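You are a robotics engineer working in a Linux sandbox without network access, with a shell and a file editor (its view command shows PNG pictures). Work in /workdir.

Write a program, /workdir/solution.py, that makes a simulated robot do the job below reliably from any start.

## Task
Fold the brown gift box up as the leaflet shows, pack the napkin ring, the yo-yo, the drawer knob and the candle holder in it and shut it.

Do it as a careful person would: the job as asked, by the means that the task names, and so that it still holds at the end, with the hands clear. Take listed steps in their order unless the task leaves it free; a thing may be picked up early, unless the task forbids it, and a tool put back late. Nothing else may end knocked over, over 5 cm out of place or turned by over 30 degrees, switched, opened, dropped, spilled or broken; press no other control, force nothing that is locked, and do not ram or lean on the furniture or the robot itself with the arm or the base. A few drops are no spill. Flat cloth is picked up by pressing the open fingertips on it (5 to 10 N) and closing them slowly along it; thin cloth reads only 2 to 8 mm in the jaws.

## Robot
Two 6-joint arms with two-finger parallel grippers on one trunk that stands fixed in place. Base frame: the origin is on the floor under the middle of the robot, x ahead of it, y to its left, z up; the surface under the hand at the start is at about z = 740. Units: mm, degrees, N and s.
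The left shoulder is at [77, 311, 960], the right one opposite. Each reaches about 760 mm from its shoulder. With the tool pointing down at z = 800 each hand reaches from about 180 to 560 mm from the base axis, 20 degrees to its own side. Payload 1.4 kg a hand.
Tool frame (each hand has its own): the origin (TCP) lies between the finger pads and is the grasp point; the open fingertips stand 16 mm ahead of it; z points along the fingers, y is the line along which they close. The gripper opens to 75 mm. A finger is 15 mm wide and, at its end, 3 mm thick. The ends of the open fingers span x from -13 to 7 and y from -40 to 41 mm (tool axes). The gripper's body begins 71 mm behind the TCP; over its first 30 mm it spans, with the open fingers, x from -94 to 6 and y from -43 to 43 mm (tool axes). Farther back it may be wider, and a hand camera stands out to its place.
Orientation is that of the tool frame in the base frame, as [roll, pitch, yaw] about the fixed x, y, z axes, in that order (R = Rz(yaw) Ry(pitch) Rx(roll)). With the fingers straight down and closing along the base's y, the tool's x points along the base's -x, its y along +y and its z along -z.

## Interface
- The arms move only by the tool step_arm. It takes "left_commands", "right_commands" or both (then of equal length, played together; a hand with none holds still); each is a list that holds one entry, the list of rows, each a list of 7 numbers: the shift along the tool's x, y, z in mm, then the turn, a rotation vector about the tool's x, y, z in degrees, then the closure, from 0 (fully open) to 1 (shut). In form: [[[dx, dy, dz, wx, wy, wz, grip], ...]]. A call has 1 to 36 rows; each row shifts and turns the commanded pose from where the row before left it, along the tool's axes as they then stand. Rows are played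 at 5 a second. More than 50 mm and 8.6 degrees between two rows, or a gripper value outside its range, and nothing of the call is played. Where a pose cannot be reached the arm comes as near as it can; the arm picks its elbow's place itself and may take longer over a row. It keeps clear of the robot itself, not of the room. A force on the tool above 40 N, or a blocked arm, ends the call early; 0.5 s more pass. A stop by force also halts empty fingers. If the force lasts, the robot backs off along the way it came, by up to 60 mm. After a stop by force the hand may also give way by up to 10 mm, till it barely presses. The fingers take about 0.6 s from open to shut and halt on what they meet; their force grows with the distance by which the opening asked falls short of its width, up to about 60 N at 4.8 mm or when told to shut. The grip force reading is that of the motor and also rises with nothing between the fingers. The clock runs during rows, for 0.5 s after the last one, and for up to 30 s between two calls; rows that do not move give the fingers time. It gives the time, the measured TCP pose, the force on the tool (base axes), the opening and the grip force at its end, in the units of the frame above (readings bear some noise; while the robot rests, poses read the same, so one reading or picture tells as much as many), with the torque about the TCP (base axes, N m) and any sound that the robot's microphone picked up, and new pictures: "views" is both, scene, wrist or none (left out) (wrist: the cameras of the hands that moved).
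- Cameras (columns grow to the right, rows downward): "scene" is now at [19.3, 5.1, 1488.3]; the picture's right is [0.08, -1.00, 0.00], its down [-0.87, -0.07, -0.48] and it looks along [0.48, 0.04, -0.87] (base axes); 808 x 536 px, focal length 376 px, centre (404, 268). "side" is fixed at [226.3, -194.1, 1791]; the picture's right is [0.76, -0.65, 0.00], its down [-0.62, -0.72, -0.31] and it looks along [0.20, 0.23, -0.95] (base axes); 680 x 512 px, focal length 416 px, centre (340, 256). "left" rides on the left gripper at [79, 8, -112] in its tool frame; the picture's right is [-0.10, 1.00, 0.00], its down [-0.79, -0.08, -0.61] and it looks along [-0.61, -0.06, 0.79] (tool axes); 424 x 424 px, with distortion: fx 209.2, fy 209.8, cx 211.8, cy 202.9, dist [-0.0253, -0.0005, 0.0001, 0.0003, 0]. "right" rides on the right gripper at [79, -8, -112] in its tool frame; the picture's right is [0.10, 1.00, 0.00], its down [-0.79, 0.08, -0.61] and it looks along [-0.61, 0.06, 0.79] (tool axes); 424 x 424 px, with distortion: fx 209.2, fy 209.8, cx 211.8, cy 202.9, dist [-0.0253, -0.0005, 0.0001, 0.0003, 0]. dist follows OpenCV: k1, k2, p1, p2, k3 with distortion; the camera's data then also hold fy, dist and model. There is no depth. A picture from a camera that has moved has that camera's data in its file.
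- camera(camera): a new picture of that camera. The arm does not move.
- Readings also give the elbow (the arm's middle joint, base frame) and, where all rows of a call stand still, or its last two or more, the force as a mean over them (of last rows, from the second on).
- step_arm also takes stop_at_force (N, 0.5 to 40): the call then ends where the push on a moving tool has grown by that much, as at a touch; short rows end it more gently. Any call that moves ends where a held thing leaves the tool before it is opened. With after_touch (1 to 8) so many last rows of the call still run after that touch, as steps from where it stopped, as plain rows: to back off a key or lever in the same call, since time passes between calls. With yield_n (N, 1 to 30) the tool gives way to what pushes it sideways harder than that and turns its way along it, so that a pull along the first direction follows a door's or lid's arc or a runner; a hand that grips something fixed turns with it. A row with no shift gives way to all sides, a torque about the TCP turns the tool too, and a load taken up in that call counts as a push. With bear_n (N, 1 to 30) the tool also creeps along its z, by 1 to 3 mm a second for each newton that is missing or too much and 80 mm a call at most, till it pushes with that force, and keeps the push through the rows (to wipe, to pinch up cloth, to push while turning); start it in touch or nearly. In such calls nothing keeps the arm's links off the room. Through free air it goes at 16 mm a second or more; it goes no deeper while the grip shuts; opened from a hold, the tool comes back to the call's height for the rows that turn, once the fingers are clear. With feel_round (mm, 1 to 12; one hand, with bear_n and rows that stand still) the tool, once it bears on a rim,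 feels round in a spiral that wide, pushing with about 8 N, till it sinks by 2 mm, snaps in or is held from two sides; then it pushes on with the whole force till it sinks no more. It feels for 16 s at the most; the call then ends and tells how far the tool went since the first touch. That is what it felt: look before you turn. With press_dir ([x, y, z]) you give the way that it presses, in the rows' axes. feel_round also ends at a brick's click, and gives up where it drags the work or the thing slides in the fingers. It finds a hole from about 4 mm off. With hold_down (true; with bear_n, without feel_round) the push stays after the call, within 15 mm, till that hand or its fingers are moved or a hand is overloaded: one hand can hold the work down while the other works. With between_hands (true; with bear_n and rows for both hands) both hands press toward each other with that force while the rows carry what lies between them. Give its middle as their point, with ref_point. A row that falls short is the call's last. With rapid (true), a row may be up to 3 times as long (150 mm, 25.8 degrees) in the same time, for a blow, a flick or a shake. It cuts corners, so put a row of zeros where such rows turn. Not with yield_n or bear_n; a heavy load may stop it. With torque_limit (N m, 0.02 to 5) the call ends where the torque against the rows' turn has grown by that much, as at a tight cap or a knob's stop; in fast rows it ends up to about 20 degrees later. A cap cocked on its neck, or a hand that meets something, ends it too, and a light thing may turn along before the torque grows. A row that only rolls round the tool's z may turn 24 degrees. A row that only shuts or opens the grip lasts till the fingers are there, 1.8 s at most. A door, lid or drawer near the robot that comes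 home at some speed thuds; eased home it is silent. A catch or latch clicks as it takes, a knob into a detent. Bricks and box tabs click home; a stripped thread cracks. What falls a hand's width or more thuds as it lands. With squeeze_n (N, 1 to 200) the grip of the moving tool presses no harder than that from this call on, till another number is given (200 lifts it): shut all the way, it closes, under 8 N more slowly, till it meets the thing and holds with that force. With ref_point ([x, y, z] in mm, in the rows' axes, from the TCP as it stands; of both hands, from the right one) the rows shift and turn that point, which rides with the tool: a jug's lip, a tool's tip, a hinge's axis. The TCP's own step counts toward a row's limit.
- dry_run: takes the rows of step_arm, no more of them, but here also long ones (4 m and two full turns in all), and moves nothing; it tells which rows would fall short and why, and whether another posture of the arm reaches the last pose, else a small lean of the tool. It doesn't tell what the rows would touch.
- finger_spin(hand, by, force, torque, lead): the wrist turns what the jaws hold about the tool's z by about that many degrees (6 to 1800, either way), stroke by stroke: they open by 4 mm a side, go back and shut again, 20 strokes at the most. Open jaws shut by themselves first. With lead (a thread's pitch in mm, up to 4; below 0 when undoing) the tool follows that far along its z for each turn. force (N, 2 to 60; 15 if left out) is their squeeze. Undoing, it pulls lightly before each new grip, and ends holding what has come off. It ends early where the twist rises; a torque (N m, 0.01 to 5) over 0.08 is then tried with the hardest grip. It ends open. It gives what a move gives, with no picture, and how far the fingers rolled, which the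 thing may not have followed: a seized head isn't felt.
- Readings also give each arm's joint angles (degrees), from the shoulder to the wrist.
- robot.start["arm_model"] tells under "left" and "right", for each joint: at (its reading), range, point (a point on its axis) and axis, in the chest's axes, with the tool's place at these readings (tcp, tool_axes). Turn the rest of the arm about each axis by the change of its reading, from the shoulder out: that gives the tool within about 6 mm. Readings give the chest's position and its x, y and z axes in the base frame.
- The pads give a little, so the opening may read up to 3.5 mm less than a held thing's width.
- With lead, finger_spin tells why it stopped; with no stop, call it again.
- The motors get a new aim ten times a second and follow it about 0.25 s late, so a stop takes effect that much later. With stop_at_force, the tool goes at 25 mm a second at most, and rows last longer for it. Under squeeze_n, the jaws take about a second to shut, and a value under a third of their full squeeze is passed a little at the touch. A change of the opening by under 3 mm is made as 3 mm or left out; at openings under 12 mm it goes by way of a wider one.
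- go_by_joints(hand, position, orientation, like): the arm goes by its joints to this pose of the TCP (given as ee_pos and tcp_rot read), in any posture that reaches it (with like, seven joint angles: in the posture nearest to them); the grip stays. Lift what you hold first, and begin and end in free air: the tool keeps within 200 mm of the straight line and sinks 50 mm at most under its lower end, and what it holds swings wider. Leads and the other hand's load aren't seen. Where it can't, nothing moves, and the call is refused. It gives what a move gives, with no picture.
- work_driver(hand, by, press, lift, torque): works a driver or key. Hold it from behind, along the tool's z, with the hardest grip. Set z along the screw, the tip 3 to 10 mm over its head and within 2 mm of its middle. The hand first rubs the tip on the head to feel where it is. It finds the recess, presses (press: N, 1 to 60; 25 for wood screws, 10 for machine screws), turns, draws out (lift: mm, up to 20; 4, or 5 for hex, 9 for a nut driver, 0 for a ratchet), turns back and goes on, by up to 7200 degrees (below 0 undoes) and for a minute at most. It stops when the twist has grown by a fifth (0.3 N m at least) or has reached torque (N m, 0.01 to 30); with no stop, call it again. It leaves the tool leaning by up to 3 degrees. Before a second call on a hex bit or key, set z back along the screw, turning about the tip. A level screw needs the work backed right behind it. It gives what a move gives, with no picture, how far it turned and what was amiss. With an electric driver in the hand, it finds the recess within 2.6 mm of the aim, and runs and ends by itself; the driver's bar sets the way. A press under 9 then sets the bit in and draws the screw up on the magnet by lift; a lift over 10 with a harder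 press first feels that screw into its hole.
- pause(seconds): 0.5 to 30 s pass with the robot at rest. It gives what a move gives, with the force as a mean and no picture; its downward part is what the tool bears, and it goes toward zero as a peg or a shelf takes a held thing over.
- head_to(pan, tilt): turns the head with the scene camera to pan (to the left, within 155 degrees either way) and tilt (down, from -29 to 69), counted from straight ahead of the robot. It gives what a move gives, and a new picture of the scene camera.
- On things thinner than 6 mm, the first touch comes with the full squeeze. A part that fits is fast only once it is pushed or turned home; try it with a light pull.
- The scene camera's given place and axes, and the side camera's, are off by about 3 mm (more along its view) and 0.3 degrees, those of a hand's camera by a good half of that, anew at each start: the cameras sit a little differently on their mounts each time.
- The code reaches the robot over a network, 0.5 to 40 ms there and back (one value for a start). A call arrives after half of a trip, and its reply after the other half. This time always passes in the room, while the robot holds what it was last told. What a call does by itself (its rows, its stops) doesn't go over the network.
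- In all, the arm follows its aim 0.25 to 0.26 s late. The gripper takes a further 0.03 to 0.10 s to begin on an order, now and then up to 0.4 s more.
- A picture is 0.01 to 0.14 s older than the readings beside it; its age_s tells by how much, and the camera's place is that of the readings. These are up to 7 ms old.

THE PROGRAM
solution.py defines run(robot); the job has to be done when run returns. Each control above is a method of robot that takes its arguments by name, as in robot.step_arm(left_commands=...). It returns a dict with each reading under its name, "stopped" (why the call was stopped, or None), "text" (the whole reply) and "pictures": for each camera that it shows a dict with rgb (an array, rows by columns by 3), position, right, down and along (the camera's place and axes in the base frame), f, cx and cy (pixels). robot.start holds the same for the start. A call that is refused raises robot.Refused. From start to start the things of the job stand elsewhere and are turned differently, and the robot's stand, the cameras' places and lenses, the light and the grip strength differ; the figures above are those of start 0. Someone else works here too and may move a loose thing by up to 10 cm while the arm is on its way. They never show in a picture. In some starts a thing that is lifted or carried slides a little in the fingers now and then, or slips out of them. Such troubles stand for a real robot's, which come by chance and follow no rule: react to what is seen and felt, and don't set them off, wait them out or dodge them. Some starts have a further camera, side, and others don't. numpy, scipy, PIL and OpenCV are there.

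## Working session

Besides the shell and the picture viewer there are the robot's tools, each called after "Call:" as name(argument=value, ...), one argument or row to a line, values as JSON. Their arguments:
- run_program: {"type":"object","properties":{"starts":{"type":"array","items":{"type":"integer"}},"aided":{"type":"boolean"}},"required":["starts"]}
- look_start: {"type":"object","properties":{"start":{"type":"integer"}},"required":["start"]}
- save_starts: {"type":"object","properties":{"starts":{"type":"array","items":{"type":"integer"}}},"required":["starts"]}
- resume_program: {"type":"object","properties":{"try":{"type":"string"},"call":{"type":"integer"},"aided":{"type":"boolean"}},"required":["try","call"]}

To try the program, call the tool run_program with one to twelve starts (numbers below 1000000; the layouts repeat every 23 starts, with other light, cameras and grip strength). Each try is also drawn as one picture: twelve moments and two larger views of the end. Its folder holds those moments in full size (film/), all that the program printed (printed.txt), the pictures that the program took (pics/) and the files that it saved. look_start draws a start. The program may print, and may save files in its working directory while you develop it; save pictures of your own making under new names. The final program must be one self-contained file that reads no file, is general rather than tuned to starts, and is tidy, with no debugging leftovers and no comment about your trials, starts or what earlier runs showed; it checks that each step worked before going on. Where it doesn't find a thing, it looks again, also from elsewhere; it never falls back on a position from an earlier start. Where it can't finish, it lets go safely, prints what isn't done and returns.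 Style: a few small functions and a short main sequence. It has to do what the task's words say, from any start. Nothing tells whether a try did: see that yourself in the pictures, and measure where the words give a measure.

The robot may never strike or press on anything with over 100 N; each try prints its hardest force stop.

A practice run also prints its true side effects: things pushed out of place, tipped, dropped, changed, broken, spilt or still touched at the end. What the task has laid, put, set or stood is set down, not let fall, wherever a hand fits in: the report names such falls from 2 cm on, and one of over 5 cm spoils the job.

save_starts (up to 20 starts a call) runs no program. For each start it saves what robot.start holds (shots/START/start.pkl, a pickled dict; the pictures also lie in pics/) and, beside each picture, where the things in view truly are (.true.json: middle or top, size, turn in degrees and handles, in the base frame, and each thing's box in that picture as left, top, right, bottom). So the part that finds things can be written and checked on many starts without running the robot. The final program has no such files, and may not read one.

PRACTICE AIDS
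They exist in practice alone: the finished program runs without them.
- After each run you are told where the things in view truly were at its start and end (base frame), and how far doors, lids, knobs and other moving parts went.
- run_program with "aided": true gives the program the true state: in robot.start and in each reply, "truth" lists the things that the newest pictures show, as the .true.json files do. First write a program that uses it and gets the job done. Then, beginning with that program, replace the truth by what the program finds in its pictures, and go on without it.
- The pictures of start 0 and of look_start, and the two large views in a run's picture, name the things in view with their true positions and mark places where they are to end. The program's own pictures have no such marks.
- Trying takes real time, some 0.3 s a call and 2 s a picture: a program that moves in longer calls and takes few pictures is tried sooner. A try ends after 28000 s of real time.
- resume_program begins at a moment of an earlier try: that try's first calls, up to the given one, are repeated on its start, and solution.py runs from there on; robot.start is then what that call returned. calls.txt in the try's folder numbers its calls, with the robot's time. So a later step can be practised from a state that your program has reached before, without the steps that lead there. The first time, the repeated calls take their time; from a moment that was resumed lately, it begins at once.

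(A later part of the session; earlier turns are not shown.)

```bash
cd /workdir && tail -c +28900 solution.py | head -c 28000
```

```text
g's height of middle; how its reddest, least yellow, darkest and lightest parts look against the table.
LOOKS = {"napkin ring": (15, 0.25, 0.03, -1.2, -0.43), "yo-yo": (15, -0.13, 0.19, 0.12, 0.42),
         "drawer knob": (19, 0.15, -0.11, -0.88, -0.13), "candle holder": (9, -0.12, 0.18, -0.53, 0.31)}


class ThingView(TopView):
    """Finds the small round things."""

    def __init__(self, picture, low=(140, -620), high=(800, 560)):
        super().__init__(picture, low, high, 14)
        light = self.colour[..., 2]
        usual = median_filter(cv2.blur(light * (self.grey < 0.5), (3, 9))[::8], (19, 1))
        self.light = light - cv2.resize(usual, light.shape[::-1])
        odd = np.maximum(ramp(self.warm, 0.1, 0.2), ramp(abs(self.light), 0.18, 0.32)).astype("f4")
        self.odd = cv2.morphologyEx(odd, cv2.MORPH_CLOSE, (disc(5) > 0).astype("u1"))
        self.odd[:, np.arange(low[0], high[0]) < BODY[0] + 17] = 0  # the robot's base and its shadow
        self.foreign = cv2.blur(self.grey, (13, 13)) > 0.8

    def on_table(self, box, folds, tolerance=3.5):
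        covered = self.foreign | (cv2.dilate(self.draw(box, folds), np.ones((9, 9))) > 50)
        odd = self.odd * ~covered
        around = 1 - cv2.filter2D(1 - np.maximum(odd, covered), -1, disc(44, 36), borderType=cv2.BORDER_CONSTANT)
        return self.name(odd, cv2.filter2D(odd, -1, disc(17)) - around, tolerance)

    def vacancy(self, place):
        """How bare the table is round a place; all bare places are as good as each other."""
        x, y = np.round(self.pixels(place + 14 * Z)).astype(int)
        return -max((self.odd[y - 40:y + 41, x - 40:x + 41] * disc(40)).sum(), 0.03)

    def name(self, odd, score, tolerance):
        """Where the things are that look most like the blobs with the best scores."""
        places, costs, index = [], [], np.indices(odd.shape, "f4")[::-1]
        while score.max() > 0.45 and len(places) < 10:
            _, best, _, (x, y) = cv2.minMaxLoc(score)
            cv2.circle(score, (x, y), 38, 0, -1)
            part, centre = np.s_[..., max(y - 50, 0):y + 50, max(x - 50, 0):x + 50], np.array([x, y])
            for _ in range(5):
                r = np.hypot(*(index[part] - centre[:, None, None]))
                weight = odd[part] * (r < 34)
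                centre = (index[part] * weight).sum((1, 2)) / weight.sum()
            red, yellow, _ = self.colour[part[1:]][r < 17].T
            look = np.r_[np.percentile(red - yellow, 85), np.percentile(yellow, 15),
                         np.percentile(self.light[part][r < 17], (10, 90))]
            places.append(self.low + centre)
            doubt = 5 * (1 - best) + 1.5 * ramp(abs(places[-1][1]), 430, 490)  # the floor shows past the table's ends
            costs.append([np.linalg.norm((look - known[1:]) / (0.055, 0.06, 0.3, 0.3)) + doubt for known in LOOKS.values()])
        found = {}
        for blob, k in zip(*linear_sum_assignment(np.minimum(np.reshape(costs, (-1, 4)), tolerance))):
            if costs[blob][k] < tolerance:
                name, (height, *_) = list(LOOKS.items())[k]
                share = (self.eye[2] - TABLE - height) / (self.eye[2] - self.height)
                found[name] = np.r_[self.eye[:2] + (places[blob] - self.eye[:2]) * share, TABLE]
        return found


class Scene:
    """What the cameras have shown of the box and of the things."""

    def __init__(self, hands):
        self.hands, self.box, self.view, self.table = hands, None, None, None
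        self.things, self.last_seen = {}, {}
        self.folds, self.loose = dict.fromkeys(list(PANELS)[1:], 0), set()

    def picture(self, camera):
        picture = Picture(self.hands.robot.camera(camera=camera)["pictures"][camera])
        if camera in SIDE:
            arm = self.hands.arm[camera]
            picture.mount(camera, arm.bent() + arm.offset, arm.shift)
        return picture

    def look(self, expected=()):
        """Take the hands away and see where everything is; the hinges that were worked should be at these angles."""
        self.hands.clear()
        self.folds.update(expected)
        self.loose.update(expected)
        doubt = {name: 100 if name in expected else 4 for name in PANELS if name in self.loose}
        for pan, tilt in GAZES:
            picture = self.picture("scene")
            agreement, box, folds = BoxView(picture).find(self.box, self.folds, doubt)
            if agreement > 0.75:
                self.box, self.folds, self.view, self.table = box, folds, picture, ThingView(picture)
                self.things = self.table.on_table(box, folds)
                self.last_seen.update(self.things)
                return
            self.hands.robot.head_to(pan=pan, tilt=tilt)
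        raise Failed("the box is not to be seen")

    def find(self, name):
        """Where a thing lies on the table; the hands' cameras look where the head's cannot."""
        for x, y in ((255, 200), (255, 450), (430, 420)):
            for hand in SIDE:
                if name not in self.things:
                    self.hands.move(hand, [Way(np.array([x, y * SIDE[hand], TABLE + 180]), tool(180), 75)])
                    for camera in (hand, "scene"):
                        self.things = {**ThingView(self.picture(camera)).on_table(self.box, self.folds), **self.things}
                    self.hands.withdraw(hand)
        self.last_seen.update(self.things)
        if name not in self.things:
            raise Failed(f"the {name} is not to be seen")
        return self.things[name]

    def edges_inside(self):
        """How sharply the colour changes over the box's floor, one pixel a millimetre."""
        x, y = np.meshgrid(np.arange(-90, 91), np.arange(-60, 61))
        pixels = self.view.project(self.box.origin + np.dstack([x, y, np.full(x.shape, 20)]) @ self.box.R.T)
        inside = cv2.remap(self.view.colour, pixels.astype("f4") - 0.5, None, cv2.INTER_LINEAR)
        return np.linalg.norm(np.dstack(np.gradient(inside, axis=(0, 1))), axis=2)

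    def newcomer(self, before):
        """Where in the box a thing lies that was not among the edges seen before, if there is one."""
        new = ramp(self.edges_inside() - cv2.dilate(before, np.ones((5, 5))), 0, 0.06) ** 2
        score = cv2.filter2D(new, -1, disc(27) + disc(27, 22) / 3, borderType=cv2.BORDER_CONSTANT)
        if score.max() > 0.2:
            return np.argwhere(score > 0.9 * score.max()).mean(0)[::-1] - (90, 60)


# ---------------------------------------------------------------- the job

FOLDING_POSE, ROLLING_POSE = Frame(373, -97, -96), Frame(455, -115, -103)
WING_POSE, PACKING_POSE = Frame(310, -60, -86), Frame(340, -5, -180)
PARKING = {"left": [(x, y) for y in (285, 380) for x in (430, 350, 270)], "right": [(x, -445) for x in (430, 350, 510, 270)]}
PLACES = {"napkin ring": (11, -17, -54), "yo-yo": (46, 26, 46), "drawer knob": (-44, -21, -62), "candle holder": (-24, 26, -56)}
GRIPS = [(0, 0), (0, 30), (0, -30), *((tilt, 0) for tilt in (10, 20, -10, -20, 30, 40, 47))]  # the tool's lean and turn
LOCKED = {"front wall": 89, "wall top": 85, "inner wall": 94, "left side": 89, "right side": 89,
          "left front ear": 90, "right front ear": 90}
WALL, HALF_WIDTH, HALF_DEPTH = 45, 91.5, 61.5
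FINGER = np.array([(x, y, -up) for up, back, half in ((0, 6, 2.5), (8, 13, 4.2), (16, 20, 6), (24, 27, 9), (32, 34, 12))
                   for x in (6, -back) for y in (half, -half)])  # the shut fingers, from their tip


def xz(v, y=0):
    return np.array([v[0], y, v[1]])


def under(angle, tilt, length, depth=12):
    """Where, out and up from its hinge, a shut fingertip holds a flap at an angle."""
    face = 103 - tilt
    if angle < face:
        return length * cs(angle) + 1.5 * cs(angle - 90) - depth * cs(face) + 2.5 * cs(face - 90) + (0, 1.5)
    return (length - depth) * cs(angle) + 4 * cs(angle - 90) + (0, 1.5)


def in_the_way(place):
    """Whether a place is on the strip of the table that the folding needs."""
    return -420 < place[1] < 240


def grasp(place, height, R, gap=0):
    """The way that has the middle of the jaws at a height over a place."""
    return Way(place + height * Z, R, gap, tip=np.zeros(3))


def fingertip(gap, side=1):
    return np.array([0, side * gap / 2, 16])


class Job(Scene):
    def attempt(self, action, expected=()):
        """Do something, get clear if it goes wrong, and look at what came of it. Passes on the action's result."""
        result = None
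        try:
            result = action()
        except Failed as trouble:
            print("Trouble:", trouble)
            self.hands.recover()
        self.look(expected)
        return result

    def fold(self, pose, action, expected):
        """Work hinges, with the box near a pose, till they are seen to rest near the expected angles."""
        for _ in range(4):
            self.bring(pose, 30)
            self.attempt(action, expected)
            if all(self.folds[name] > angle - 9 for name, angle in expected.items()):
                return
        if any(self.folds[name] < 0.7 * angle for name, angle in expected.items()):
            raise Failed(f"the {' and '.join(expected)} would not fold")

    def bring(self, pose, slack=12):
        """Clear the table round a pose and move the box there."""
        for _ in range(12):
            strays = [name for name, place in self.last_seen.items() if in_the_way(place)]
            if strays:
                self.attempt(partial(self.clear_away, strays[0]))
            elif self.box.near(pose, slack):
                return
            else:
                tray = min(self.folds["left side"], self.folds["right side"]) > 45
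                self.attempt(partial(self.carry if tray else self.slide, pose))
        raise Failed("the box could not be brought where the hands can work it")

    def angle(self, side):
        return np.clip(self.folds[side], 65, 92)

    def calibrate(self):
        """Let each hand's camera see the flat blank, to learn where the hand truly is."""
        for hand, arm in self.hands.arm.items():
            for _ in range(3):
                box, views = self.box, list(arm.views)
                centre = Frame(*np.clip(box.origin[:2], (390, -150), (410, 80)), -90).side(hand)
                for at, R in (((90, -80, 140), tool(-100, -30, 15)), ((100, -70, 90), tool(-70, 0, 25)),
                              ((100, 60, 100), tool(-60, 0, 40)), ((60, -20, 100), tool(-10, -90, 20))):
                    self.hands.move(hand, [centre.way(at, R)])
                    refine(arm, self.picture(hand), box)
                self.look()
                if len(arm.views) > len(views) and np.linalg.norm(self.box.origin - box.origin) < 3:
                    break
                arm.views = views

    def hold(self, hand, way, force=16):
        """Press the card down with the shut fingertips."""
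        self.hands.travel(hand, way._replace(at=way.at + 20 * Z))
        self.hands.touch(hand, way, force)

    def slide(self, goal):
        """Slide and turn the flat blank toward a pose, under a fingertip of each hand."""
        start, shift, ways = self.box.origin, goal.origin - self.box.origin, {}
        turn = np.clip((goal.yaw - self.box.yaw + 135) % 360 - 135, -50, 50)
        for hand, s in SIDE.items():
            points = [start + u * shift + rot(Z, (u - 0.5) * turn) @ (0, 112 * s, 3) for u in np.linspace(0, 1, 31)]

            def plan(R):
                return [Way(b, R, 0, 6.5 * (b - a) / np.linalg.norm(b - a) - 10 * Z) for a, b in zip(points, points[1:])]

            R = self.hands.arm[hand].choose(lambda R: plan(R)[1::7], [tool(180 - s * aside, 110 * s, tilt)
                                                                      for aside in (0, 60, 120) for tilt in (20, 32, 45)])
            self.hold(hand, Way(points[0], R), 10)
            ways[hand] = plan(R)
        self.hands.play({hand: each[:1] for hand, each in ways.items()}, 12, 0)
        self.hands.play(ways, 12)
        self.hands.steer({hand: each[-1:] for hand, each in ways.items()})

    def crease_side(self, hand):
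        """Start a side's fold: one hand holds it down while the other lifts the blank by its far edge."""
        lifter, hands = OTHER[hand], self.hands
        self.hold(hand, self.box.side(hand).way((114, 0, 3), tool(-90, 0, 25)))
        hinge, span = self.box.side(lifter).sub(-HALF_WIDTH, 0), 2 * HALF_WIDTH + WALL

        def way(at, push=(0, 0)):
            return hinge.way(xz(at), tool(-90, 0, 12), 30, xz(push), fingertip(30, -1))

        def arc(angles):
            return [way((span - 3) * cs(a), -6 * cs(a)) for a in angles]

        hands.travel(lifter, way((span + 14, 20)))
        hands.touch(lifter, way((span + 12, 0)), 6)
        hands.move(lifter, [way((span, 0), (-10, -6)), way((span - 2, 0), (-8, -3))], 4)
        hands.move(lifter, arc(range(0, 46, 5)), 8)
        hands.move(lifter, arc(range(45, 9, -5)) + [way((span - 3) * cs(8), (-2, 0)), way((span + 25, 25))], 12)

    def sweep(self, hand, hinge, R, length, start, top, dip=0):
        """Fold a flap over to an angle with the finger that is under it, and ease it back.

        The finger dips so much deeper while the flap stands upright, where it would slip off most easily."""
        def arc(angle, force):
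            depth = 12 + np.interp(angle, (27, 55, 115, 150), (0, dip, dip, 0))
            return hinge.way(xz(under(angle, 42, length, depth)), R, 0, xz(force * cs(max(angle, 42) + 90)))

        force = self.hands.crank(hand, arc, start, top)
        back = [arc(a, force * max(a - top + 50, 0) / 50) for a in range(top, 70, -10)]
        self.hands.move(hand, [*back, hinge.way((length, 0, 55), R)], 8)

    def fold_side(self, hand):
        self.hold(OTHER[hand], self.box.side(OTHER[hand]).way((10, 0, 3), tool(-90, 0, 25)))
        hinge, R = self.box.side(hand).sub(HALF_WIDTH, 0), tool(-90, 0, 40)
        self.hands.travel(hand, hinge.way((69, 0, 15), R))
        self.hands.move(hand, [hinge.way((x, 0, 2), R) for x in (57, 41)], 10)
        self.sweep(hand, hinge, R, WALL, 20, 152)

    def fold_ears(self, hand):
        self.hold(OTHER[hand], self.box.side(OTHER[hand]).way((25, -5, 3), tool(-90, 0, 9)))
        frame, lean = self.box.side(hand), rot(Y, 93 - self.angle(hand + " side"))
        if self.folds[hand + " back ear"] < 78:
            self.push_ear(hand, frame, lean, tool(-90, -90, 6))
        if self.folds[hand + " front ear"] < 78:
            self.push_ear(hand, frame.sub(0, 0, 0, -1), lean, tool(-15, -90, 8))

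    def push_ear(self, hand, frame, lean, upright):
        """Push an ear round with a finger, low at first so that the side does not give way instead."""
        def way(angle, off=0, lift=0):
            turn, share = lean @ rot(Z, angle), np.clip(angle / 95, 0, 1) ** 2
            R, height, ahead = rot(Y, 37 - 12 * share) @ upright, 11 + 18 * share, -turn @ X
            hull = FINGER @ R.T
            off += 1.5 + (hull[hull @ lean @ Z < 46 - height] @ ahead).max()
            at = (HALF_WIDTH, 58.2, 1.5 + lift) + turn @ (off, 42 - 4 * share, height)
            return frame.way(at, R, 0, np.clip(angle / 30, 0, 2.5) * ahead * (lift == 0))

        self.hands.travel(hand, way(-25, 8, 4))
        self.hands.move(hand, [way(a) for a in range(-20, 161, 10)], 6)
        self.hands.move(hand, [way(a, 2, 1) for a in range(160, 105, -18)] + [way(106, 4, 50)], 12)

    def pinch(self, hand, way, gap=36):
        """Take hold of a standing wall."""
        self.hands.travel(hand, way._replace(at=way.at - 50 * way.R[:, 2], gap=gap))
        self.hands.hover(hand, way._replace(gap=gap), 15)
        self.hands.move(hand, [way], wait=5)

    def side_grip(self, wall, y, lean):
        """The point and the tool's axes for pinching a side that stands at an angle, leant toward the front."""
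        return xz((HALF_WIDTH, 1.5) + max(16, 14 + abs(lean) / 7) * cs(wall), y), rot(Y, 90 - wall) @ tool(-90, -90, lean)

    def hold_side(self, hand):
        """Pinch a side, set it upright and press the tray down by it."""
        frame = self.box.side(hand)
        self.pinch(hand, frame.way(*self.side_grip(self.angle(hand + " side"), 15, 9)))
        self.hands.move(hand, [frame.way(*self.side_grip(91, 15, 9), 0, -14 * Z)], 5)

    def nudge_side(self, hand):
        """Push a side upright, so that its ears come down level."""
        out, against = (self.box.side(hand).way((x, -30, 33), tool(-90, -50, 35), 0, -push * X)
                        for x, push in ((122, 0), (93, 2)))
        self.hands.travel(hand, out)
        self.hands.move(hand, [against, against, out], 6)

    def by_a_side(self, plan, leans):
        """Pinch a side with whichever hand and lean reach best, and go along plan(side, lean)."""
        def strain(option):
            ways = plan(*option[1:])
            return self.hands.arm[option[0]].strain([backed(ways[0], 50), *ways])

        options = [(hand, side, lean) for lean in leans for side in ("right", "left") for hand in (side, OTHER[side])]
        hand, *grip = min(options, key=strain)
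        ways = plan(*grip)
        self.pinch(hand, ways[0])
        self.hands.move(hand, ways, 6)
        self.hands.let_go(hand)

    def crease_end(self, end):
        """Start the fold of the front or back wall by tipping the tray onto it."""
        pivot = np.array([0, end * HALF_DEPTH, 0])

        def plan(side, lean):
            at, R = self.side_grip(self.angle(side + " side"), end * 25, lean)
            return [self.box.side(side).way(pivot + rot(X, -end * a) @ (at - pivot), rot(X, -end * a) @ R, 0,
                                            -min(a / 3, 7) * Z) for a in (*range(0, 56, 7), *range(56, -1, -7))]

        self.by_a_side(plan, (40, 30, 20, 10) if end > 0 else (-22, -10, 0))

    def carry(self, place):
        """Slide the tray to a place."""
        start = self.box
        shift, turn = (place.origin - start.origin)[:2], wrap(place.yaw - start.yaw)

        def plan(side, lean):
            grip = self.side_grip(self.angle(side + " side"), 0, lean)
            return [Frame(*(start.origin[:2] + u * shift), start.yaw + u * turn).side(side).way(*grip, 0, -2 * (u > 0) * Z)
                    for u in np.linspace(0, 1, 9)]

        self.by_a_side(plan, (9, 20, 0, -10))

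    def at_front(self, at, tilt, gap=0, push=(0, 0), finger=-1):
        """The left hand's inner (-1) or outer fingertip, so far out and up from the front wall's hinge."""
        hinge = self.box.side("left").sub(55, -HALF_DEPTH, -90)
        return hinge.way(xz(at), rot(X, -22) @ tool(90, 0, tilt), gap, xz(push), fingertip(gap, finger))

    def curl_front(self):
        """Raise the front wall by the inner wall, and roll that over the ears."""
        def behind(wall, roll, force):
            tilt = np.interp(wall + roll, (70, 105, 150), (28, 10, 0))
            at = WALL * cs(wall) + 7 * cs(wall + min(0.8 * roll, 90)) + under(wall + roll, tilt, 44, 13)
            return self.at_front(at, tilt, np.clip((roll - 55) * 1.6, 0, 52), force * cs(wall + roll + 90))

        self.hands.travel("left", self.at_front((112, 12), 28))
        self.hands.move("left", [self.at_front((80, 12), 28)], 10)
        self.hands.move("left", [behind(a, a / 6, a / 30) for a in range(25, 91, 5)], 6)
        self.folds.update({"wall top": 55, "inner wall": 50})
        self.hands.move("left", [behind(90, a, 5.5) for a in range(15, 146, 5)], 5)

    def curl_again(self):
        """Take a curled front wall between the fingers: one sets it upright, the other turns the inner wall down."""
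        def astride(wall, height, tilt, gap):
            push = 3 * cs(wall + 90) + (0, (gap - 75) / 10)
            return self.at_front(height * cs(wall) + 1.5 * cs(wall - 90) + (0, 1.5), tilt, gap, push, 1)

        wall = np.clip(self.folds["front wall"], 30, 90)
        self.hands.travel("left", self.at_front((WALL * cs(wall)[0] + 16, 22), 40, 75, finger=1))
        self.hands.move("left", [astride(a, 34, 40, 75) for a in np.linspace(wall, 92, 8)], 6)
        self.hands.move("left", [astride(92, 36 - 22 * u, 35 - 35 * u, 60 - 34 * u) for u in np.linspace(0, 1, 9)], 5)

    def roll_front(self):
        """Roll the front wall over the ears, pinch it double as low as the fingers go and press the tabs home."""
        hands, low = self.hands, self.at_front((-21, 10), 0, 26, (0, -1))
        self.hold_side("right")
        self.nudge_side("left")
        if self.folds["wall top"]:
            self.curl_again()
        else:
            self.curl_front()
        if hands.arm["left"].error() @ self.box.R @ Y < -14:
            raise Failed("the inner wall is caught on an ear")
        hands.steer({"left": [low]})
        hands.move("left", [low])
        hands.let_go("right")
        hands.move("left", [self.at_front((-8, 10), 0, 8, (0, -1))], wait=6)
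        self.press_tabs("left", "right")

    def press_tabs(self, hand, presser):
        """Bear on the wall's top while the hand that pinches it works the tabs over their slots."""
        hands, arm = self.hands, self.hands.arm[hand]
        pinch = Way(arm.point(), arm.way.R)
        hands.move(hand, [pinch._replace(gap=8)])
        hands.bear(presser, self.box.side(presser).way((55, self.box.local(arm.point())[1] + 3, 50), tool(-90, 0, 25)), 18)
        for gap in (8, 5, 0, 8, 0):
            hands.move(hand, [pinch._replace(gap=gap)] * 6 + [pinch._replace(gap=16)], wait=4)
            if "click" in hands.heard:
                self.folds.update(LOCKED)
                break
        hands.let_go(hand, 70)

    def fold_flap(self, hand, hinge, press, lean, top, dip):
        """Fold a flap of the raised lid right over: the lid is pressed down till the flap lands on a finger."""
        hands, R = self.hands, rot(Y, 44) @ tool(-90, -90, lean)
        hands.travel(hand, hinge.way((62, 0, 16), R), 100)
        hands.touch(hand, hinge.way((62, 0, 2), R), 5)
        hands.move(hand, [hinge.way((x, 0, z), R) for x, z in ((62, 12), (50, 10), (26, 9), (26, 4))], 10)
        hands.travel(OTHER[hand], press._replace(at=press.at + 55 * Z), 100)
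        hands.move(OTHER[hand], [press._replace(push=-4 * Z)], 6, wait=0)
        hands.touch(OTHER[hand], press, 16)
        self.sweep(hand, hinge, R, 37, 27, top, dip)
        hands.withdraw(hand, 100)
        hands.rise(OTHER[hand], 100)

    def fold_wing(self, hand):
        press = self.box.side(OTHER[hand]).way((10, 155, 3), tool(-80, -35, 28))
        self.fold_flap(hand, self.box.side(hand).sub(87, 168), press, 18, 185, 6)

    def fold_lid_flap(self):
        press = self.box.way((0, 150, 3), tool(0, -90, 30))
        self.fold_flap("right", self.box.sub(0, 220, 90), press, 0, 94, 2)

    def nudge_back_ears(self):
        """Push the back ears in: one that stands out jams the back wall."""
        for s in (-1, 1):
            out, against = (self.box.way((56 * s, y, 33), tool(90, 90, 15), 0, -push * Y) for y, push in ((84, 0), (54, 1)))
            self.hands.travel("right", out, 90)
            self.hands.move("right", [against, against, out], 6)

    def raise_lid_again(self):
        """A lid that has been shut before folds too soon: push the back wall upright, then stroke on up the lid."""
        hinge, R = self.box.sub(15, HALF_DEPTH, 90), tool(-90, 0, 40)
        self.hands.travel("right", hinge.way((85, 0, 12), R), 130)
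        self.hands.move("right", [hinge.way((45, 0, 8), R)], 10)
        self.hands.crank("right", lambda a, force: hinge.way(xz(under(a, 42, WALL)), R, 0, xz(force * cs(a + 90))), 27, 92)
        stroke = [(6, WALL + 5), *((4, WALL + 18) + u * cs(155) for u in range(0, 51, 10))]
        self.hands.steer({"right": [hinge.way(xz(at), tool(-90, 0, 40 + at[0] / 3), 0, -X) for at in stroke]}, 4)

    def raise_lid(self):
        """Lift the lid from behind, the back wall first, till it leans over the box."""
        hinge = self.box.sub(15, HALF_DEPTH, 90)

        def behind(wall, lid):
            tilt, depth = np.interp(wall + lid, (90, 150), (40, 16)), np.interp(wall + lid, (75, 125), (22, 56))
            at = WALL * cs(wall) + under(wall + lid, tilt, 113.5, depth)
            return hinge.way(xz(at), tool(-90, 0, tilt), 0, xz(depth / 20 * cs(wall + lid + 90)))

        self.nudge_back_ears()
        self.hands.travel("right", hinge.way((185, 0, 14), tool(-90, 0, 40)), 130)
        self.hands.move("right", [hinge.way((165, 0, 12), tool(-90, 0, 40))], 10)
        self.hands.move("right", [behind(a, a / 5) for a in range(20, 91, 5)], 10)
        self.hands.move("right", [behind(90, a) for a in range(20, 61, 5)], 5)

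    def on_lid(self, lid, span, push=(0, 0), off=0):
        """One fingertip is on the lid's middle, the other is so far ahead along it and so deep under its face."""
        gap, at = np.hypot(*span), (1, WALL + 1.5) + 62 * cs(lid + 90) + (3 + off) * cs(lid)
        R = tool(-90, 0, 90 - lid - azimuth(span)) @ rot(Y, -10 * ramp(span[1], 0, 20))  # clear of the other hand
        return self.box.sub(15, HALF_DEPTH, 90).way(xz(at), R, gap, xz(push), fingertip(gap, -1))

    def tuck_flap(self, off):
        """Hook the leading finger over the lid's flap, fold that under while the lid is high, and lead it in."""
        def hooked(lid, flap):
            lever, push = np.interp(lid, (55, 70), (30, 26)), (flap - 52) / 10 * cs(lid - 77) + (0, -1)
            return self.on_lid(lid, (51.5, 1.5) + lever * cs(flap) + 1.5 * cs(flap - 90), push, off)

        hands = self.hands
        hands.move("right", [self.on_lid(55, gap * cs(10), (-1, -1), off) for gap in range(15, 73, 8)], 5)
        hands.steer({"right": [hooked(55, a) for a in (52, 64, 76, 88, 98)] + [hooked(a, 104) for a in (58, 64, 69, 73)]}, 4)
        if hands.arm["right"].error()[2] > 7:
            hands.rise("right", 180)
            raise Failed("the lid's flap catches on the front wall")
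        hands.move("right", [self.on_lid(73 + 7 * u, (48 + 26 * u, 26 - 20 * u), (0, -2 - 2 * u), off * (1 - u))
                             for u in np.linspace(0, 1, 6)], 4)

    def shut(self, off):
        """Tuck the lid's flap in, unless it is in already, while the left hand holds the box; then press the lid home."""
        hands, anchor = self.hands, self.box.way((-30, -54, 50), tool(0, -85, 68))
        if self.folds["lid"] < 70:
            hands.bear("left", anchor, 20)
            if self.folds["lid"] < 20:
                self.raise_lid()
            else:
                self.raise_lid_again()
            self.tuck_flap(off)
            hands.move("left", [anchor, anchor._replace(at=self.box.at(-30, -95, 58))], 8)
        else:
            hands.travel("right", self.on_lid(70, (74, -10)), 130)
        hands.steer({"right": [self.on_lid(a, (74, -10), (0, -3)) for a in (86, 92)]})
        hands.rise("right", 180)

    def sight(self, hand, place, R):
        """Where exactly the hand's camera shows the thing that should be at a place on the table."""
        self.hands.travel(hand, grasp(np.maximum(place, (255, -np.inf, 0)), 75, R, 75), 100)
        seen = ThingView(self.picture(hand), place[:2] - 150, place[:2] + 150).on_table(self.box, self.folds, 6)
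        nearest = min(seen.values(), key=lambda each: np.linalg.norm(each - place), default=np.inf)
        if np.linalg.norm(nearest - place) > 40:
            raise Failed("a thing is no longer where it was")
        return nearest

    def pick(self, hand, place, R):
        hands = self.hands
        hands.hover(hand, grasp(place, 52, R, 75), 20)
        hands.hover(hand, grasp(place, 22, R, 75), 15)
        hands.move(hand, [grasp(place, 22, R)], wait=5, squeeze_n=30)
        if not 15 < hands.arm[hand].width < 60:
            raise Failed("the jaws missed a thing")

    def put(self, hand, place, R, height):
        """Set the held thing down from a height, and go back up."""
        hands = self.hands
        hands.hover(hand, grasp(place, height, R), 20)
        hands.hover(hand, grasp(place, 52, R), 10)
       
```

```bash
cd /workdir && tail -c +56800 solution.py; grep -n -i -E "trial|debug|truth|open\(|start 0|earlier run|imwrite|pickle" solution.py
```

```text
.hover(hand, grasp(place, height, R), 20)
        hands.hover(hand, grasp(place, 52, R), 10)
        hands.hover(hand, grasp(place, 25, R), 10)
        hands.move(hand, [grasp(place, 21, R)._replace(push=-2 * Z)], 5)
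        hands.move(hand, [grasp(place, 21, R), grasp(place, 21, R, hands.arm[hand].width + 12)], wait=4, squeeze_n=200)
        hands.rise(hand, height)

    def move_thing(self, hand, start, R, route, goal, R_goal, height):
        """Carry a thing low along a route, then at a height to its goal; after a mishap, put it back if still held."""
        self.pick(hand, start, R)
        try:
            route = [grasp(start, 64, R), *(grasp(place, 64, R_goal) for place in route)]
            self.hands.move(hand, [*route, grasp(route[-1].at, height - 64, route[-1].R)], 25, wait=0)
            self.put(hand, goal, R_goal, height)
        except Failed:
            if self.hands.arm[hand].holding:
                self.hands.rise(hand, 120)
                self.put(hand, start, R, 120)
            raise

    def park(self, name):
        """Move a thing out of the way of the folding, to where its hand can take it from straight above."""
        start = self.things[name]
        hand = "left" if start[1] > self.box.origin[1] else "right"
        spots = [np.r_[spot, TABLE] for spot in PARKING[hand]]
        spots = [spot for spot in spots if self.table.vacancy(spot) == max(map(self.table.vacancy, spots))]

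        def lean(place, tilt, turn):
            heading = azimuth((60, 300 * SIDE[hand]) - place[:2]) if tilt > 0 else 180 - SIDE[hand] * turn
            return tool(heading, heading, tilt)

        def plan(option):
            return [grasp(place, z, lean(place, *option[1:])) for place in (start, option[0]) for z in (22, 64, 100)]

        arm, height = self.hands.arm[hand], 64 if self.folds["left side"] < 45 else 115
        goal, tilt, turn = arm.choose(plan, [(spot, *grip) for grip in GRIPS for spot in spots])
        R, usual_shift = lean(start, tilt, turn), arm.shift.copy()
        start = self.sight(hand, start, R)
        try:
            if tilt >= 20:  # a slanting view needs the hand's true height, and even then shows a thing a little too near
                self.hold(hand, Way(start + tilt / 10 * Z, R, 75), 5)
                start = self.sight(hand, start, R) + R[:, 2] * (11, 11, 0)
            self.move_thing(hand, start, R, [], goal, lean(goal, tilt, turn), height)
        finally:
            arm.shift = usual_shift

    def clear_away(self, name):
        del self.last_seen[name]
        if in_the_way(self.find(name)):
            self.park(name)

    def pack(self, name):
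        """Put a thing in its place in the box, going round the open lid. Tells whether it went there."""
        start, (x, y, heading) = self.find(name), PLACES[name]
        hand = "left" if start[1] > self.box.origin[1] else "right"
        arm, R_goal = self.hands.arm[hand], self.box.R @ tool(heading)

        def plan(R):
            return [grasp(start, z, R) for z in (22, 100)]

        R = arm.choose(plan, [tool(180 - SIDE[hand] * turn) for turn in (0, 30, -30, 60)])
        if arm.strain(plan(R)) > 6:
            self.park(name)
            return False
        route = [(x, -125)] if hand == "left" else [(-150, min(self.box.local(start)[1], 330)), (-140, 80)]
        route = [self.box.at(*each) for each in route]
        self.move_thing(hand, self.sight(hand, start, R), R, route, self.box.at(x, y, 3), R_goal, 87)
        return True

    def repack(self, name, found):
        """Move a thing that has fallen into the box to its place there."""
        (x, y, heading), names = PLACES[name], list(PLACES)
        packed = [PLACES[each][:2] for each in names[:names.index(name)]]

        def clearance(turn):
            tips = found + np.outer((-42, 42), cs(turn + 90))
            return min([((HALF_WIDTH, HALF_DEPTH) - abs(np.r_[tips, tips - 32 * cs(turn)])).min(),
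                        *(np.linalg.norm(tips - other, axis=1).min() - 24 for other in packed)])

        turn = max(range(-90, 91, 10), key=clearance)
        hand, start, R = "left" if turn < 0 else "right", self.box.at(*found, 3), self.box.R @ tool(turn)
        self.hands.travel(hand, grasp(start, 87, R, 75), 110)
        self.move_thing(hand, start, R, [], self.box.at(x, y, 3), self.box.R @ tool(heading), 87)
        return True

    # ------------------------------------------------------------ the leaflet's steps

    def lay_out(self):
        self.hands.robot.head_to(pan=GAZES[-1][0], tilt=GAZES[-1][1])
        self.look()
        self.calibrate()
        for name in PLACES:
            self.find(name)
        self.bring(FOLDING_POSE)
        self.calibrate()

    def raise_sides(self):
        for hand in SIDE:
            self.fold(FOLDING_POSE, partial(self.crease_side, hand), {f"{hand} side": 14})
        for hand in SIDE:
            self.fold(FOLDING_POSE, partial(self.fold_side, hand), {f"{hand} side": 78})

    def turn_ears_in(self):
        for hand in SIDE:
            self.fold(FOLDING_POSE, partial(self.fold_ears, hand),
                      {f"{hand} side": 64, f"{hand} back ear": 87, f"{hand} front ear": 87})
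        self.fold(FOLDING_POSE, partial(self.crease_end, 1), {"back wall": 19})

    def lock_front(self):
        self.bring(ROLLING_POSE)
        self.fold(ROLLING_POSE, partial(self.crease_end, -1), {"front wall": 22})
        self.hands.heard = ""
        for _ in range(4):
            self.bring(ROLLING_POSE, 30)
            self.attempt(self.roll_front, {"front wall": 89})
            if "click" in self.hands.heard and self.folds["front wall"] > 65:
                self.folds.update(LOCKED)
                self.loose -= set(LOCKED)
                return
        raise Failed("the inner wall's tabs would not lock")

    def fold_lid(self):
        self.bring(WING_POSE)
        for hand in SIDE:
            self.fold(WING_POSE, partial(self.fold_wing, hand), {f"{hand} wing": 96})
        self.bring(PACKING_POSE)
        self.fold(PACKING_POSE, self.fold_lid_flap, {"flap": 54})

    def pack_things(self):
        for name, place in PLACES.items():
            before, found = self.edges_inside(), None
            for _ in range(6):
                put = self.attempt(partial(self.pack, name) if found is None else partial(self.repack, name, found))
                found = self.newcomer(before) if put or name not in self.things else None
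                if found is not None and np.linalg.norm(found - place[:2]) < (25 if put else 10):
                    break
            if found is None:
                raise Failed(f"the {name} could not be packed")

    def shut_lid(self):
        for off in (0, 4, -3, 8, 0):
            self.attempt(partial(self.shut, off), {"back wall": 88, "lid": 92})
            if self.folds["back wall"] + self.folds["lid"] > 173:
                return
            if not self.box.near(PACKING_POSE, 45):
                self.attempt(partial(self.carry, PACKING_POSE))
        raise Failed("the lid would not stay shut")


def run(robot):
    job = Job(Hands(robot))
    steps = {"laying the blank out": job.lay_out,
             "raising the sides": job.raise_sides,
             "turning the ears in": job.turn_ears_in,
             "locking the front wall": job.lock_front,
             "folding the lid's wings and flap": job.fold_lid,
             "packing the things": job.pack_things,
             "shutting the lid": job.shut_lid}
    for done, step in enumerate(steps.values()):
        try:
            step()
        except (Failed, robot.Refused) as trouble:
            with suppress(Failed, robot.Refused):
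                job.hands.recover()
            print(f"Stopped: {trouble}. Not done: {', '.join(list(steps)[done:])}.")
            return
    print("The box is folded, packed and shut.")
```

Call:
run_program(
  starts=[157,158,159,160,161,162,163,164,165,168,197,220],
  aided=false,
)

```text
start 157: the program ran to its end; ended at 1191 s after 634 calls; force stops 0; side effects: none; picture: runs/167_start157/film.png
truly, at the start (base frame, mm): brown gift box middle [347.0, -32.0, 741.0], turned -79.0 degrees; napkin ring middle [329.0, 215.0, 754.0], turned -133.0 degrees; brown gift box inside top [349.0, -31.0, 743.0], turned -79.0 degrees; yo-yo middle [467.0, 254.0, 754.0], turned -50.0 degrees; drawer knob middle [250.0, -196.0, 753.0], turned -14.0 degrees; candle holder middle [285.0, -392.0, 753.0], turned -139.0 degrees; brown gift box left side middle [325.0, 80.0, 741.0], turned to 0.0 degrees (shut 90.0, open 0.0); brown gift box left front ear middle [240.0, 64.0, 741.0], turned to -0.0 degrees (shut 90.0, open 0.0); brown gift box left back ear middle [408.0, 96.0, 741.0], turned to 0.0 degrees (shut 90.0, open 0.0); brown gift box right front ear middle [284.0, -160.0, 741.0], turned to -0.0 degrees (shut 90.0, open 0.0); brown gift box wall top middle [239.0, -53.0, 741.0], turned to -0.0 degrees (shut 90.0, open 0.0); brown gift box front wall middle [264.0, -48.0, 741.0], turned to -0.0 degrees (shut 90.0, open 0.0); brown gift box inner wall middle [214.0, -58.0, 741.0], turned to 0.0 degrees (shut 90.0, open 0.0); brown gift box right side middle [369.0, -144.0, 741.0], turned to 0.0 degrees (shut 90.0, open 0.0); brown gift box left lid wing middle [490.0, 102.0, 741.0], turned to 0.0 degrees (shut 90.0, open 0.0); brown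 gift box back wall middle [430.0, -16.0, 741.0], turned to -0.0 degrees (shut 90.0, open 0.0)
truly, at the end (base frame, mm): brown gift box middle [340.0, -7.0, 741.0], turned -179.0 degrees; napkin ring middle [333.0, 12.0, 757.0], turned 170.0 degrees; brown gift box inside top [340.0, -9.0, 743.0], turned -179.0 degrees; yo-yo middle [296.0, -17.0, 757.0], turned -11.0 degrees; drawer knob middle [382.0, 11.0, 756.0], turned -73.0 degrees; candle holder middle [362.0, -31.0, 756.0], turned -158.0 degrees; box leaflet middle [653.0, 342.0, 873.0], turned -80.0 degrees; brown gift box back wall middle [342.0, -70.0, 764.0], turned to 87.3 degrees (shut 90.0, open 0.0); brown gift box right back ear middle [275.0, -67.0, 764.0], turned to 89.3 degrees (shut 90.0, open 0.0); brown gift box wall top middle [339.0, 51.0, 787.0], turned to 90.3 degrees (shut 90.0, open 0.0); brown gift box front wall middle [339.0, 54.0, 764.0], turned to 89.3 degrees (shut 90.0, open 0.0); brown gift box right front ear middle [276.0, 49.0, 764.0], turned to 89.6 degrees (shut 90.0, open 0.0); brown gift box inner wall middle [339.0, 47.0, 764.0], turned to 88.8 degrees (shut 90.0, open 0.0); brown gift box left back ear middle [408.0, -64.0, 764.0], turned to 89.3 degrees (shut 90.0, open 0.0); brown gift box lid flap middle [339.0, 43.0, 767.0], turned to 86.2 degrees (shut 90.0, open 0.0); brown gift box left front ear middle [402.0, 53.0, 764.0], turned to 89.6 degrees (shut 90.0, open 0.0)
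truly, parts that move: brown gift box left side turns from 90 (shut) to 0 (open) degrees: 0 at the start, -0.1 to 142.7 on the way, 89.2 at the end; brown gift box left front ear turns from 90 (shut) to 0 (open) degrees: -0 at the start, -18.1 to 164.5 on the way, 89.6 at the end; brown gift box left back ear turns from 90 (shut) to 0 (open) degrees: 0 at the start, -18.1 to 167.5 on the way, 89.3 at the end; brown gift box right front ear turns from 90 (shut) to 0 (open) degrees: -0 at the start, -16.5 to 159.9 on the way, 89.6 at the end; brown gift box wall top turns from 90 (shut) to 0 (open) degrees: -0 at the start, -0 to 97.4 on the way, 90.3 at the end; brown gift box front wall turns from 90 (shut) to 0 (open) degrees: -0 at the start, -0 to 90.6 on the way, 89.3 at the end; brown gift box inner wall turns from 90 (shut) to 0 (open) degrees: 0 at the start, 0 to 108.2 on the way, 88.8 at the end; brown gift box right side turns from 90 (shut) to 0 (open) degrees: 0 at the start, -0.1 to 142.2 on the way, 89.2 at the end
Trouble: a thing is no longer where it was
The box is folded, packed and shut.

start 158: the program ran to its end; ended at 1132 s after 597 calls; force stops 0; side effects: none; picture: runs/167_start158/film.png
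truly, at the start (base frame, mm): brown gift box middle [410.0, 46.0, 741.0], turned -82.0 degrees; napkin ring middle [365.0, 392.0, 754.0], turned -90.0 degrees; brown gift box inside top [412.0, 46.0, 743.0], turned -82.0 degrees; yo-yo middle [322.0, 256.0, 754.0], turned -3.0 degrees; drawer knob middle [495.0, -138.0, 753.0], turned 19.0 degrees; candle holder middle [278.0, -195.0, 753.0], turned -155.0 degrees; brown gift box left front ear middle [309.0, 147.0, 741.0], turned to -0.0 degrees (shut 90.0, open 0.0); brown gift box right front ear middle [339.0, -79.0, 741.0], turned to -0.0 degrees (shut 90.0, open 0.0); brown gift box left side middle [395.0, 159.0, 741.0], turned to 0.0 degrees (shut 90.0, open 0.0); brown gift box inner wall middle [276.0, 28.0, 741.0], turned to 0.0 degrees (shut 90.0, open 0.0); brown gift box wall top middle [301.0, 31.0, 741.0], turned to -0.0 degrees (shut 90.0, open 0.0); brown gift box front wall middle [326.0, 35.0, 741.0], turned to -0.0 degrees (shut 90.0, open 0.0); brown gift box left back ear middle [478.0, 170.0, 741.0], turned to 0.0 degrees (shut 90.0, open 0.0); brown gift box right side middle [425.0, -67.0, 741.0], turned to 0.0 degrees (shut 90.0, open 0.0); brown gift box back wall middle [493.0, 57.0, 741.0], turned to -0.0 degrees (shut 90.0, open 0.0); brown gift box left lid wing middle [561.0, 171.0, 741.0], turned to 0.0 degrees (shut 90.0, open 0.0)
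truly, at the end (base frame, mm): brown gift box middle [334.0, -9.0, 741.0], turned -178.0 degrees; napkin ring middle [323.0, 4.0, 757.0], turned -145.0 degrees; brown gift box inside top [334.0, -10.0, 743.0], turned -178.0 degrees; yo-yo middle [283.0, -21.0, 757.0], turned 44.0 degrees; drawer knob middle [376.0, 14.0, 756.0], turned -43.0 degrees; candle holder middle [356.0, -33.0, 756.0], turned 164.0 degrees; brown gift box back wall middle [336.0, -71.0, 764.0], turned to 87.4 degrees (shut 90.0, open 0.0); brown gift box right back ear middle [270.0, -69.0, 764.0], turned to 89.4 degrees (shut 90.0, open 0.0); brown gift box wall top middle [333.0, 50.0, 787.0], turned to 88.1 degrees (shut 90.0, open 0.0); brown gift box left back ear middle [403.0, -65.0, 764.0], turned to 89.4 degrees (shut 90.0, open 0.0); brown gift box front wall middle [332.0, 53.0, 764.0], turned to 89.3 degrees (shut 90.0, open 0.0); box leaflet middle [693.0, 416.0, 873.0], turned -85.0 degrees; brown gift box right front ear middle [269.0, 48.0, 764.0], turned to 89.6 degrees (shut 90.0, open 0.0); brown gift box inner wall middle [333.0, 46.0, 765.0], turned to 91.0 degrees (shut 90.0, open 0.0); brown gift box lid flap middle [333.0, 42.0, 765.0], turned to 85.1 degrees (shut 90.0, open 0.0); brown gift box left front ear middle [396.0, 52.0, 764.0], turned to 89.6 degrees (shut 90.0, open 0.0)
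truly, parts that move: brown gift box left front ear turns from 90 (shut) to 0 (open) degrees: -0 at the start, -15 to 161.1 on the way, 89.6 at the end; brown gift box right front ear turns from 90 (shut) to 0 (open) degrees: -0 at the start, -12.2 to 159.8 on the way, 89.6 at the end; brown gift box left side turns from 90 (shut) to 0 (open) degrees: 0 at the start, -0.1 to 141.7 on the way, 89.5 at the end; brown gift box inner wall turns from 90 (shut) to 0 (open) degrees: 0 at the start, 0 to 109.2 on the way, 91 at the end; brown gift box wall top turns from 90 (shut) to 0 (open) degrees: -0 at the start, -0 to 92.2 on the way, 88.1 at the end; brown gift box front wall turns from 90 (shut) to 0 (open) degrees: -0 at the start, -0 to 89.9 on the way, 89.3 at the end; brown gift box left back ear turns from 90 (shut) to 0 (open) degrees: 0 at the start, -15 to 170.4 on the way, 89.4 at the end; brown gift box right side turns from 90 (shut) to 0 (open) degrees: 0 at the start, -0.1 to 140.3 on the way, 89.5 at the end
The box is folded, packed and shut.

start 159: the program ran to its end; ended at 1451 s after 814 calls; force stops 0; side effects: none; picture: runs/167_start159/film.png
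truly, at the start (base frame, mm): brown gift box middle [390.0, -171.0, 741.0], turned -105.0 degrees; napkin ring middle [578.0, 11.0, 754.0], turned 1.0 degrees; brown gift box inside top [391.0, -172.0, 743.0], turned -105.0 degrees; yo-yo middle [322.0, 119.0, 754.0], turned -9.0 degrees; drawer knob middle [320.0, -382.0, 753.0], turned -176.0 degrees; candle holder middle [575.0, -422.0, 753.0], turned -13.0 degrees; brown gift box left front ear middle [336.0, -39.0, 741.0], turned to -0.0 degrees (shut 90.0, open 0.0); brown gift box inner wall middle [259.0, -136.0, 741.0], turned to -0.0 degrees (shut 90.0, open 0.0); brown gift box wall top middle [283.0, -143.0, 741.0], turned to -0.0 degrees (shut 90.0, open 0.0); brown gift box front wall middle [308.0, -149.0, 741.0], turned to -0.0 degrees (shut 90.0, open 0.0); brown gift box left side middle [420.0, -61.0, 741.0], turned to 0.0 degrees (shut 90.0, open 0.0); brown gift box right front ear middle [276.0, -259.0, 741.0], turned to -0.0 degrees (shut 90.0, open 0.0); brown gift box right side middle [360.0, -282.0, 741.0], turned to 0.0 degrees (shut 90.0, open 0.0); brown gift box left back ear middle [500.0, -83.0, 741.0], turned to 0.0 degrees (shut 90.0, open 0.0); brown gift box right back ear middle [441.0, -303.0, 741.0], turned to 0.0 degrees (shut 90.0, open 0.0); brown gift box back wall middle [471.0, -193.0, 741.0], turned to -0.0 degrees (shut 90.0, open 0.0)
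truly, at the end (base frame, mm): brown gift box middle [355.0, 6.0, 741.0], turned 178.0 degrees; napkin ring middle [346.0, 20.0, 757.0], turned -24.0 degrees; yo-yo middle [308.0, -10.0, 757.0], turned 35.0 degrees; drawer knob middle [400.0, 21.0, 756.0], turned 121.0 degrees; candle holder middle [379.0, -16.0, 756.0], turned -67.0 degrees; brown gift box wall top middle [357.0, 65.0, 787.0], turned to 85.7 degrees (shut 90.0, open 0.0); brown gift box right front ear middle [293.0, 67.0, 765.0], turned to 89.6 degrees (shut 90.0, open 0.0); brown gift box front wall middle [357.0, 68.0, 764.0], turned to 89.3 degrees (shut 90.0, open 0.0); brown gift box inner wall middle [357.0, 61.0, 765.0], turned to 93.4 degrees (shut 90.0, open 0.0); brown gift box lid flap middle [356.0, 57.0, 771.0], turned to 87.9 degrees (shut 90.0, open 0.0); brown gift box left front ear middle [420.0, 62.0, 765.0], turned to 89.6 degrees (shut 90.0, open 0.0); brown gift box back wall middle [352.0, -56.0, 764.0], turned to 87.1 degrees (shut 90.0, open 0.0); brown gift box left back ear middle [419.0, -54.0, 764.0], turned to 89.3 degrees (shut 90.0, open 0.0); brown gift box lid middle [354.0, -1.0, 788.0], turned to 91.4 degrees (shut 90.0, open 0.0); brown gift box right side middle [263.0, 10.0, 764.0], turned to 89.0 degrees (shut 90.0, open 0.0); brown gift box right lid wing middle [270.0, 5.0, 772.0], turned to 98.5 degrees (shut 90.0, open 0.0)
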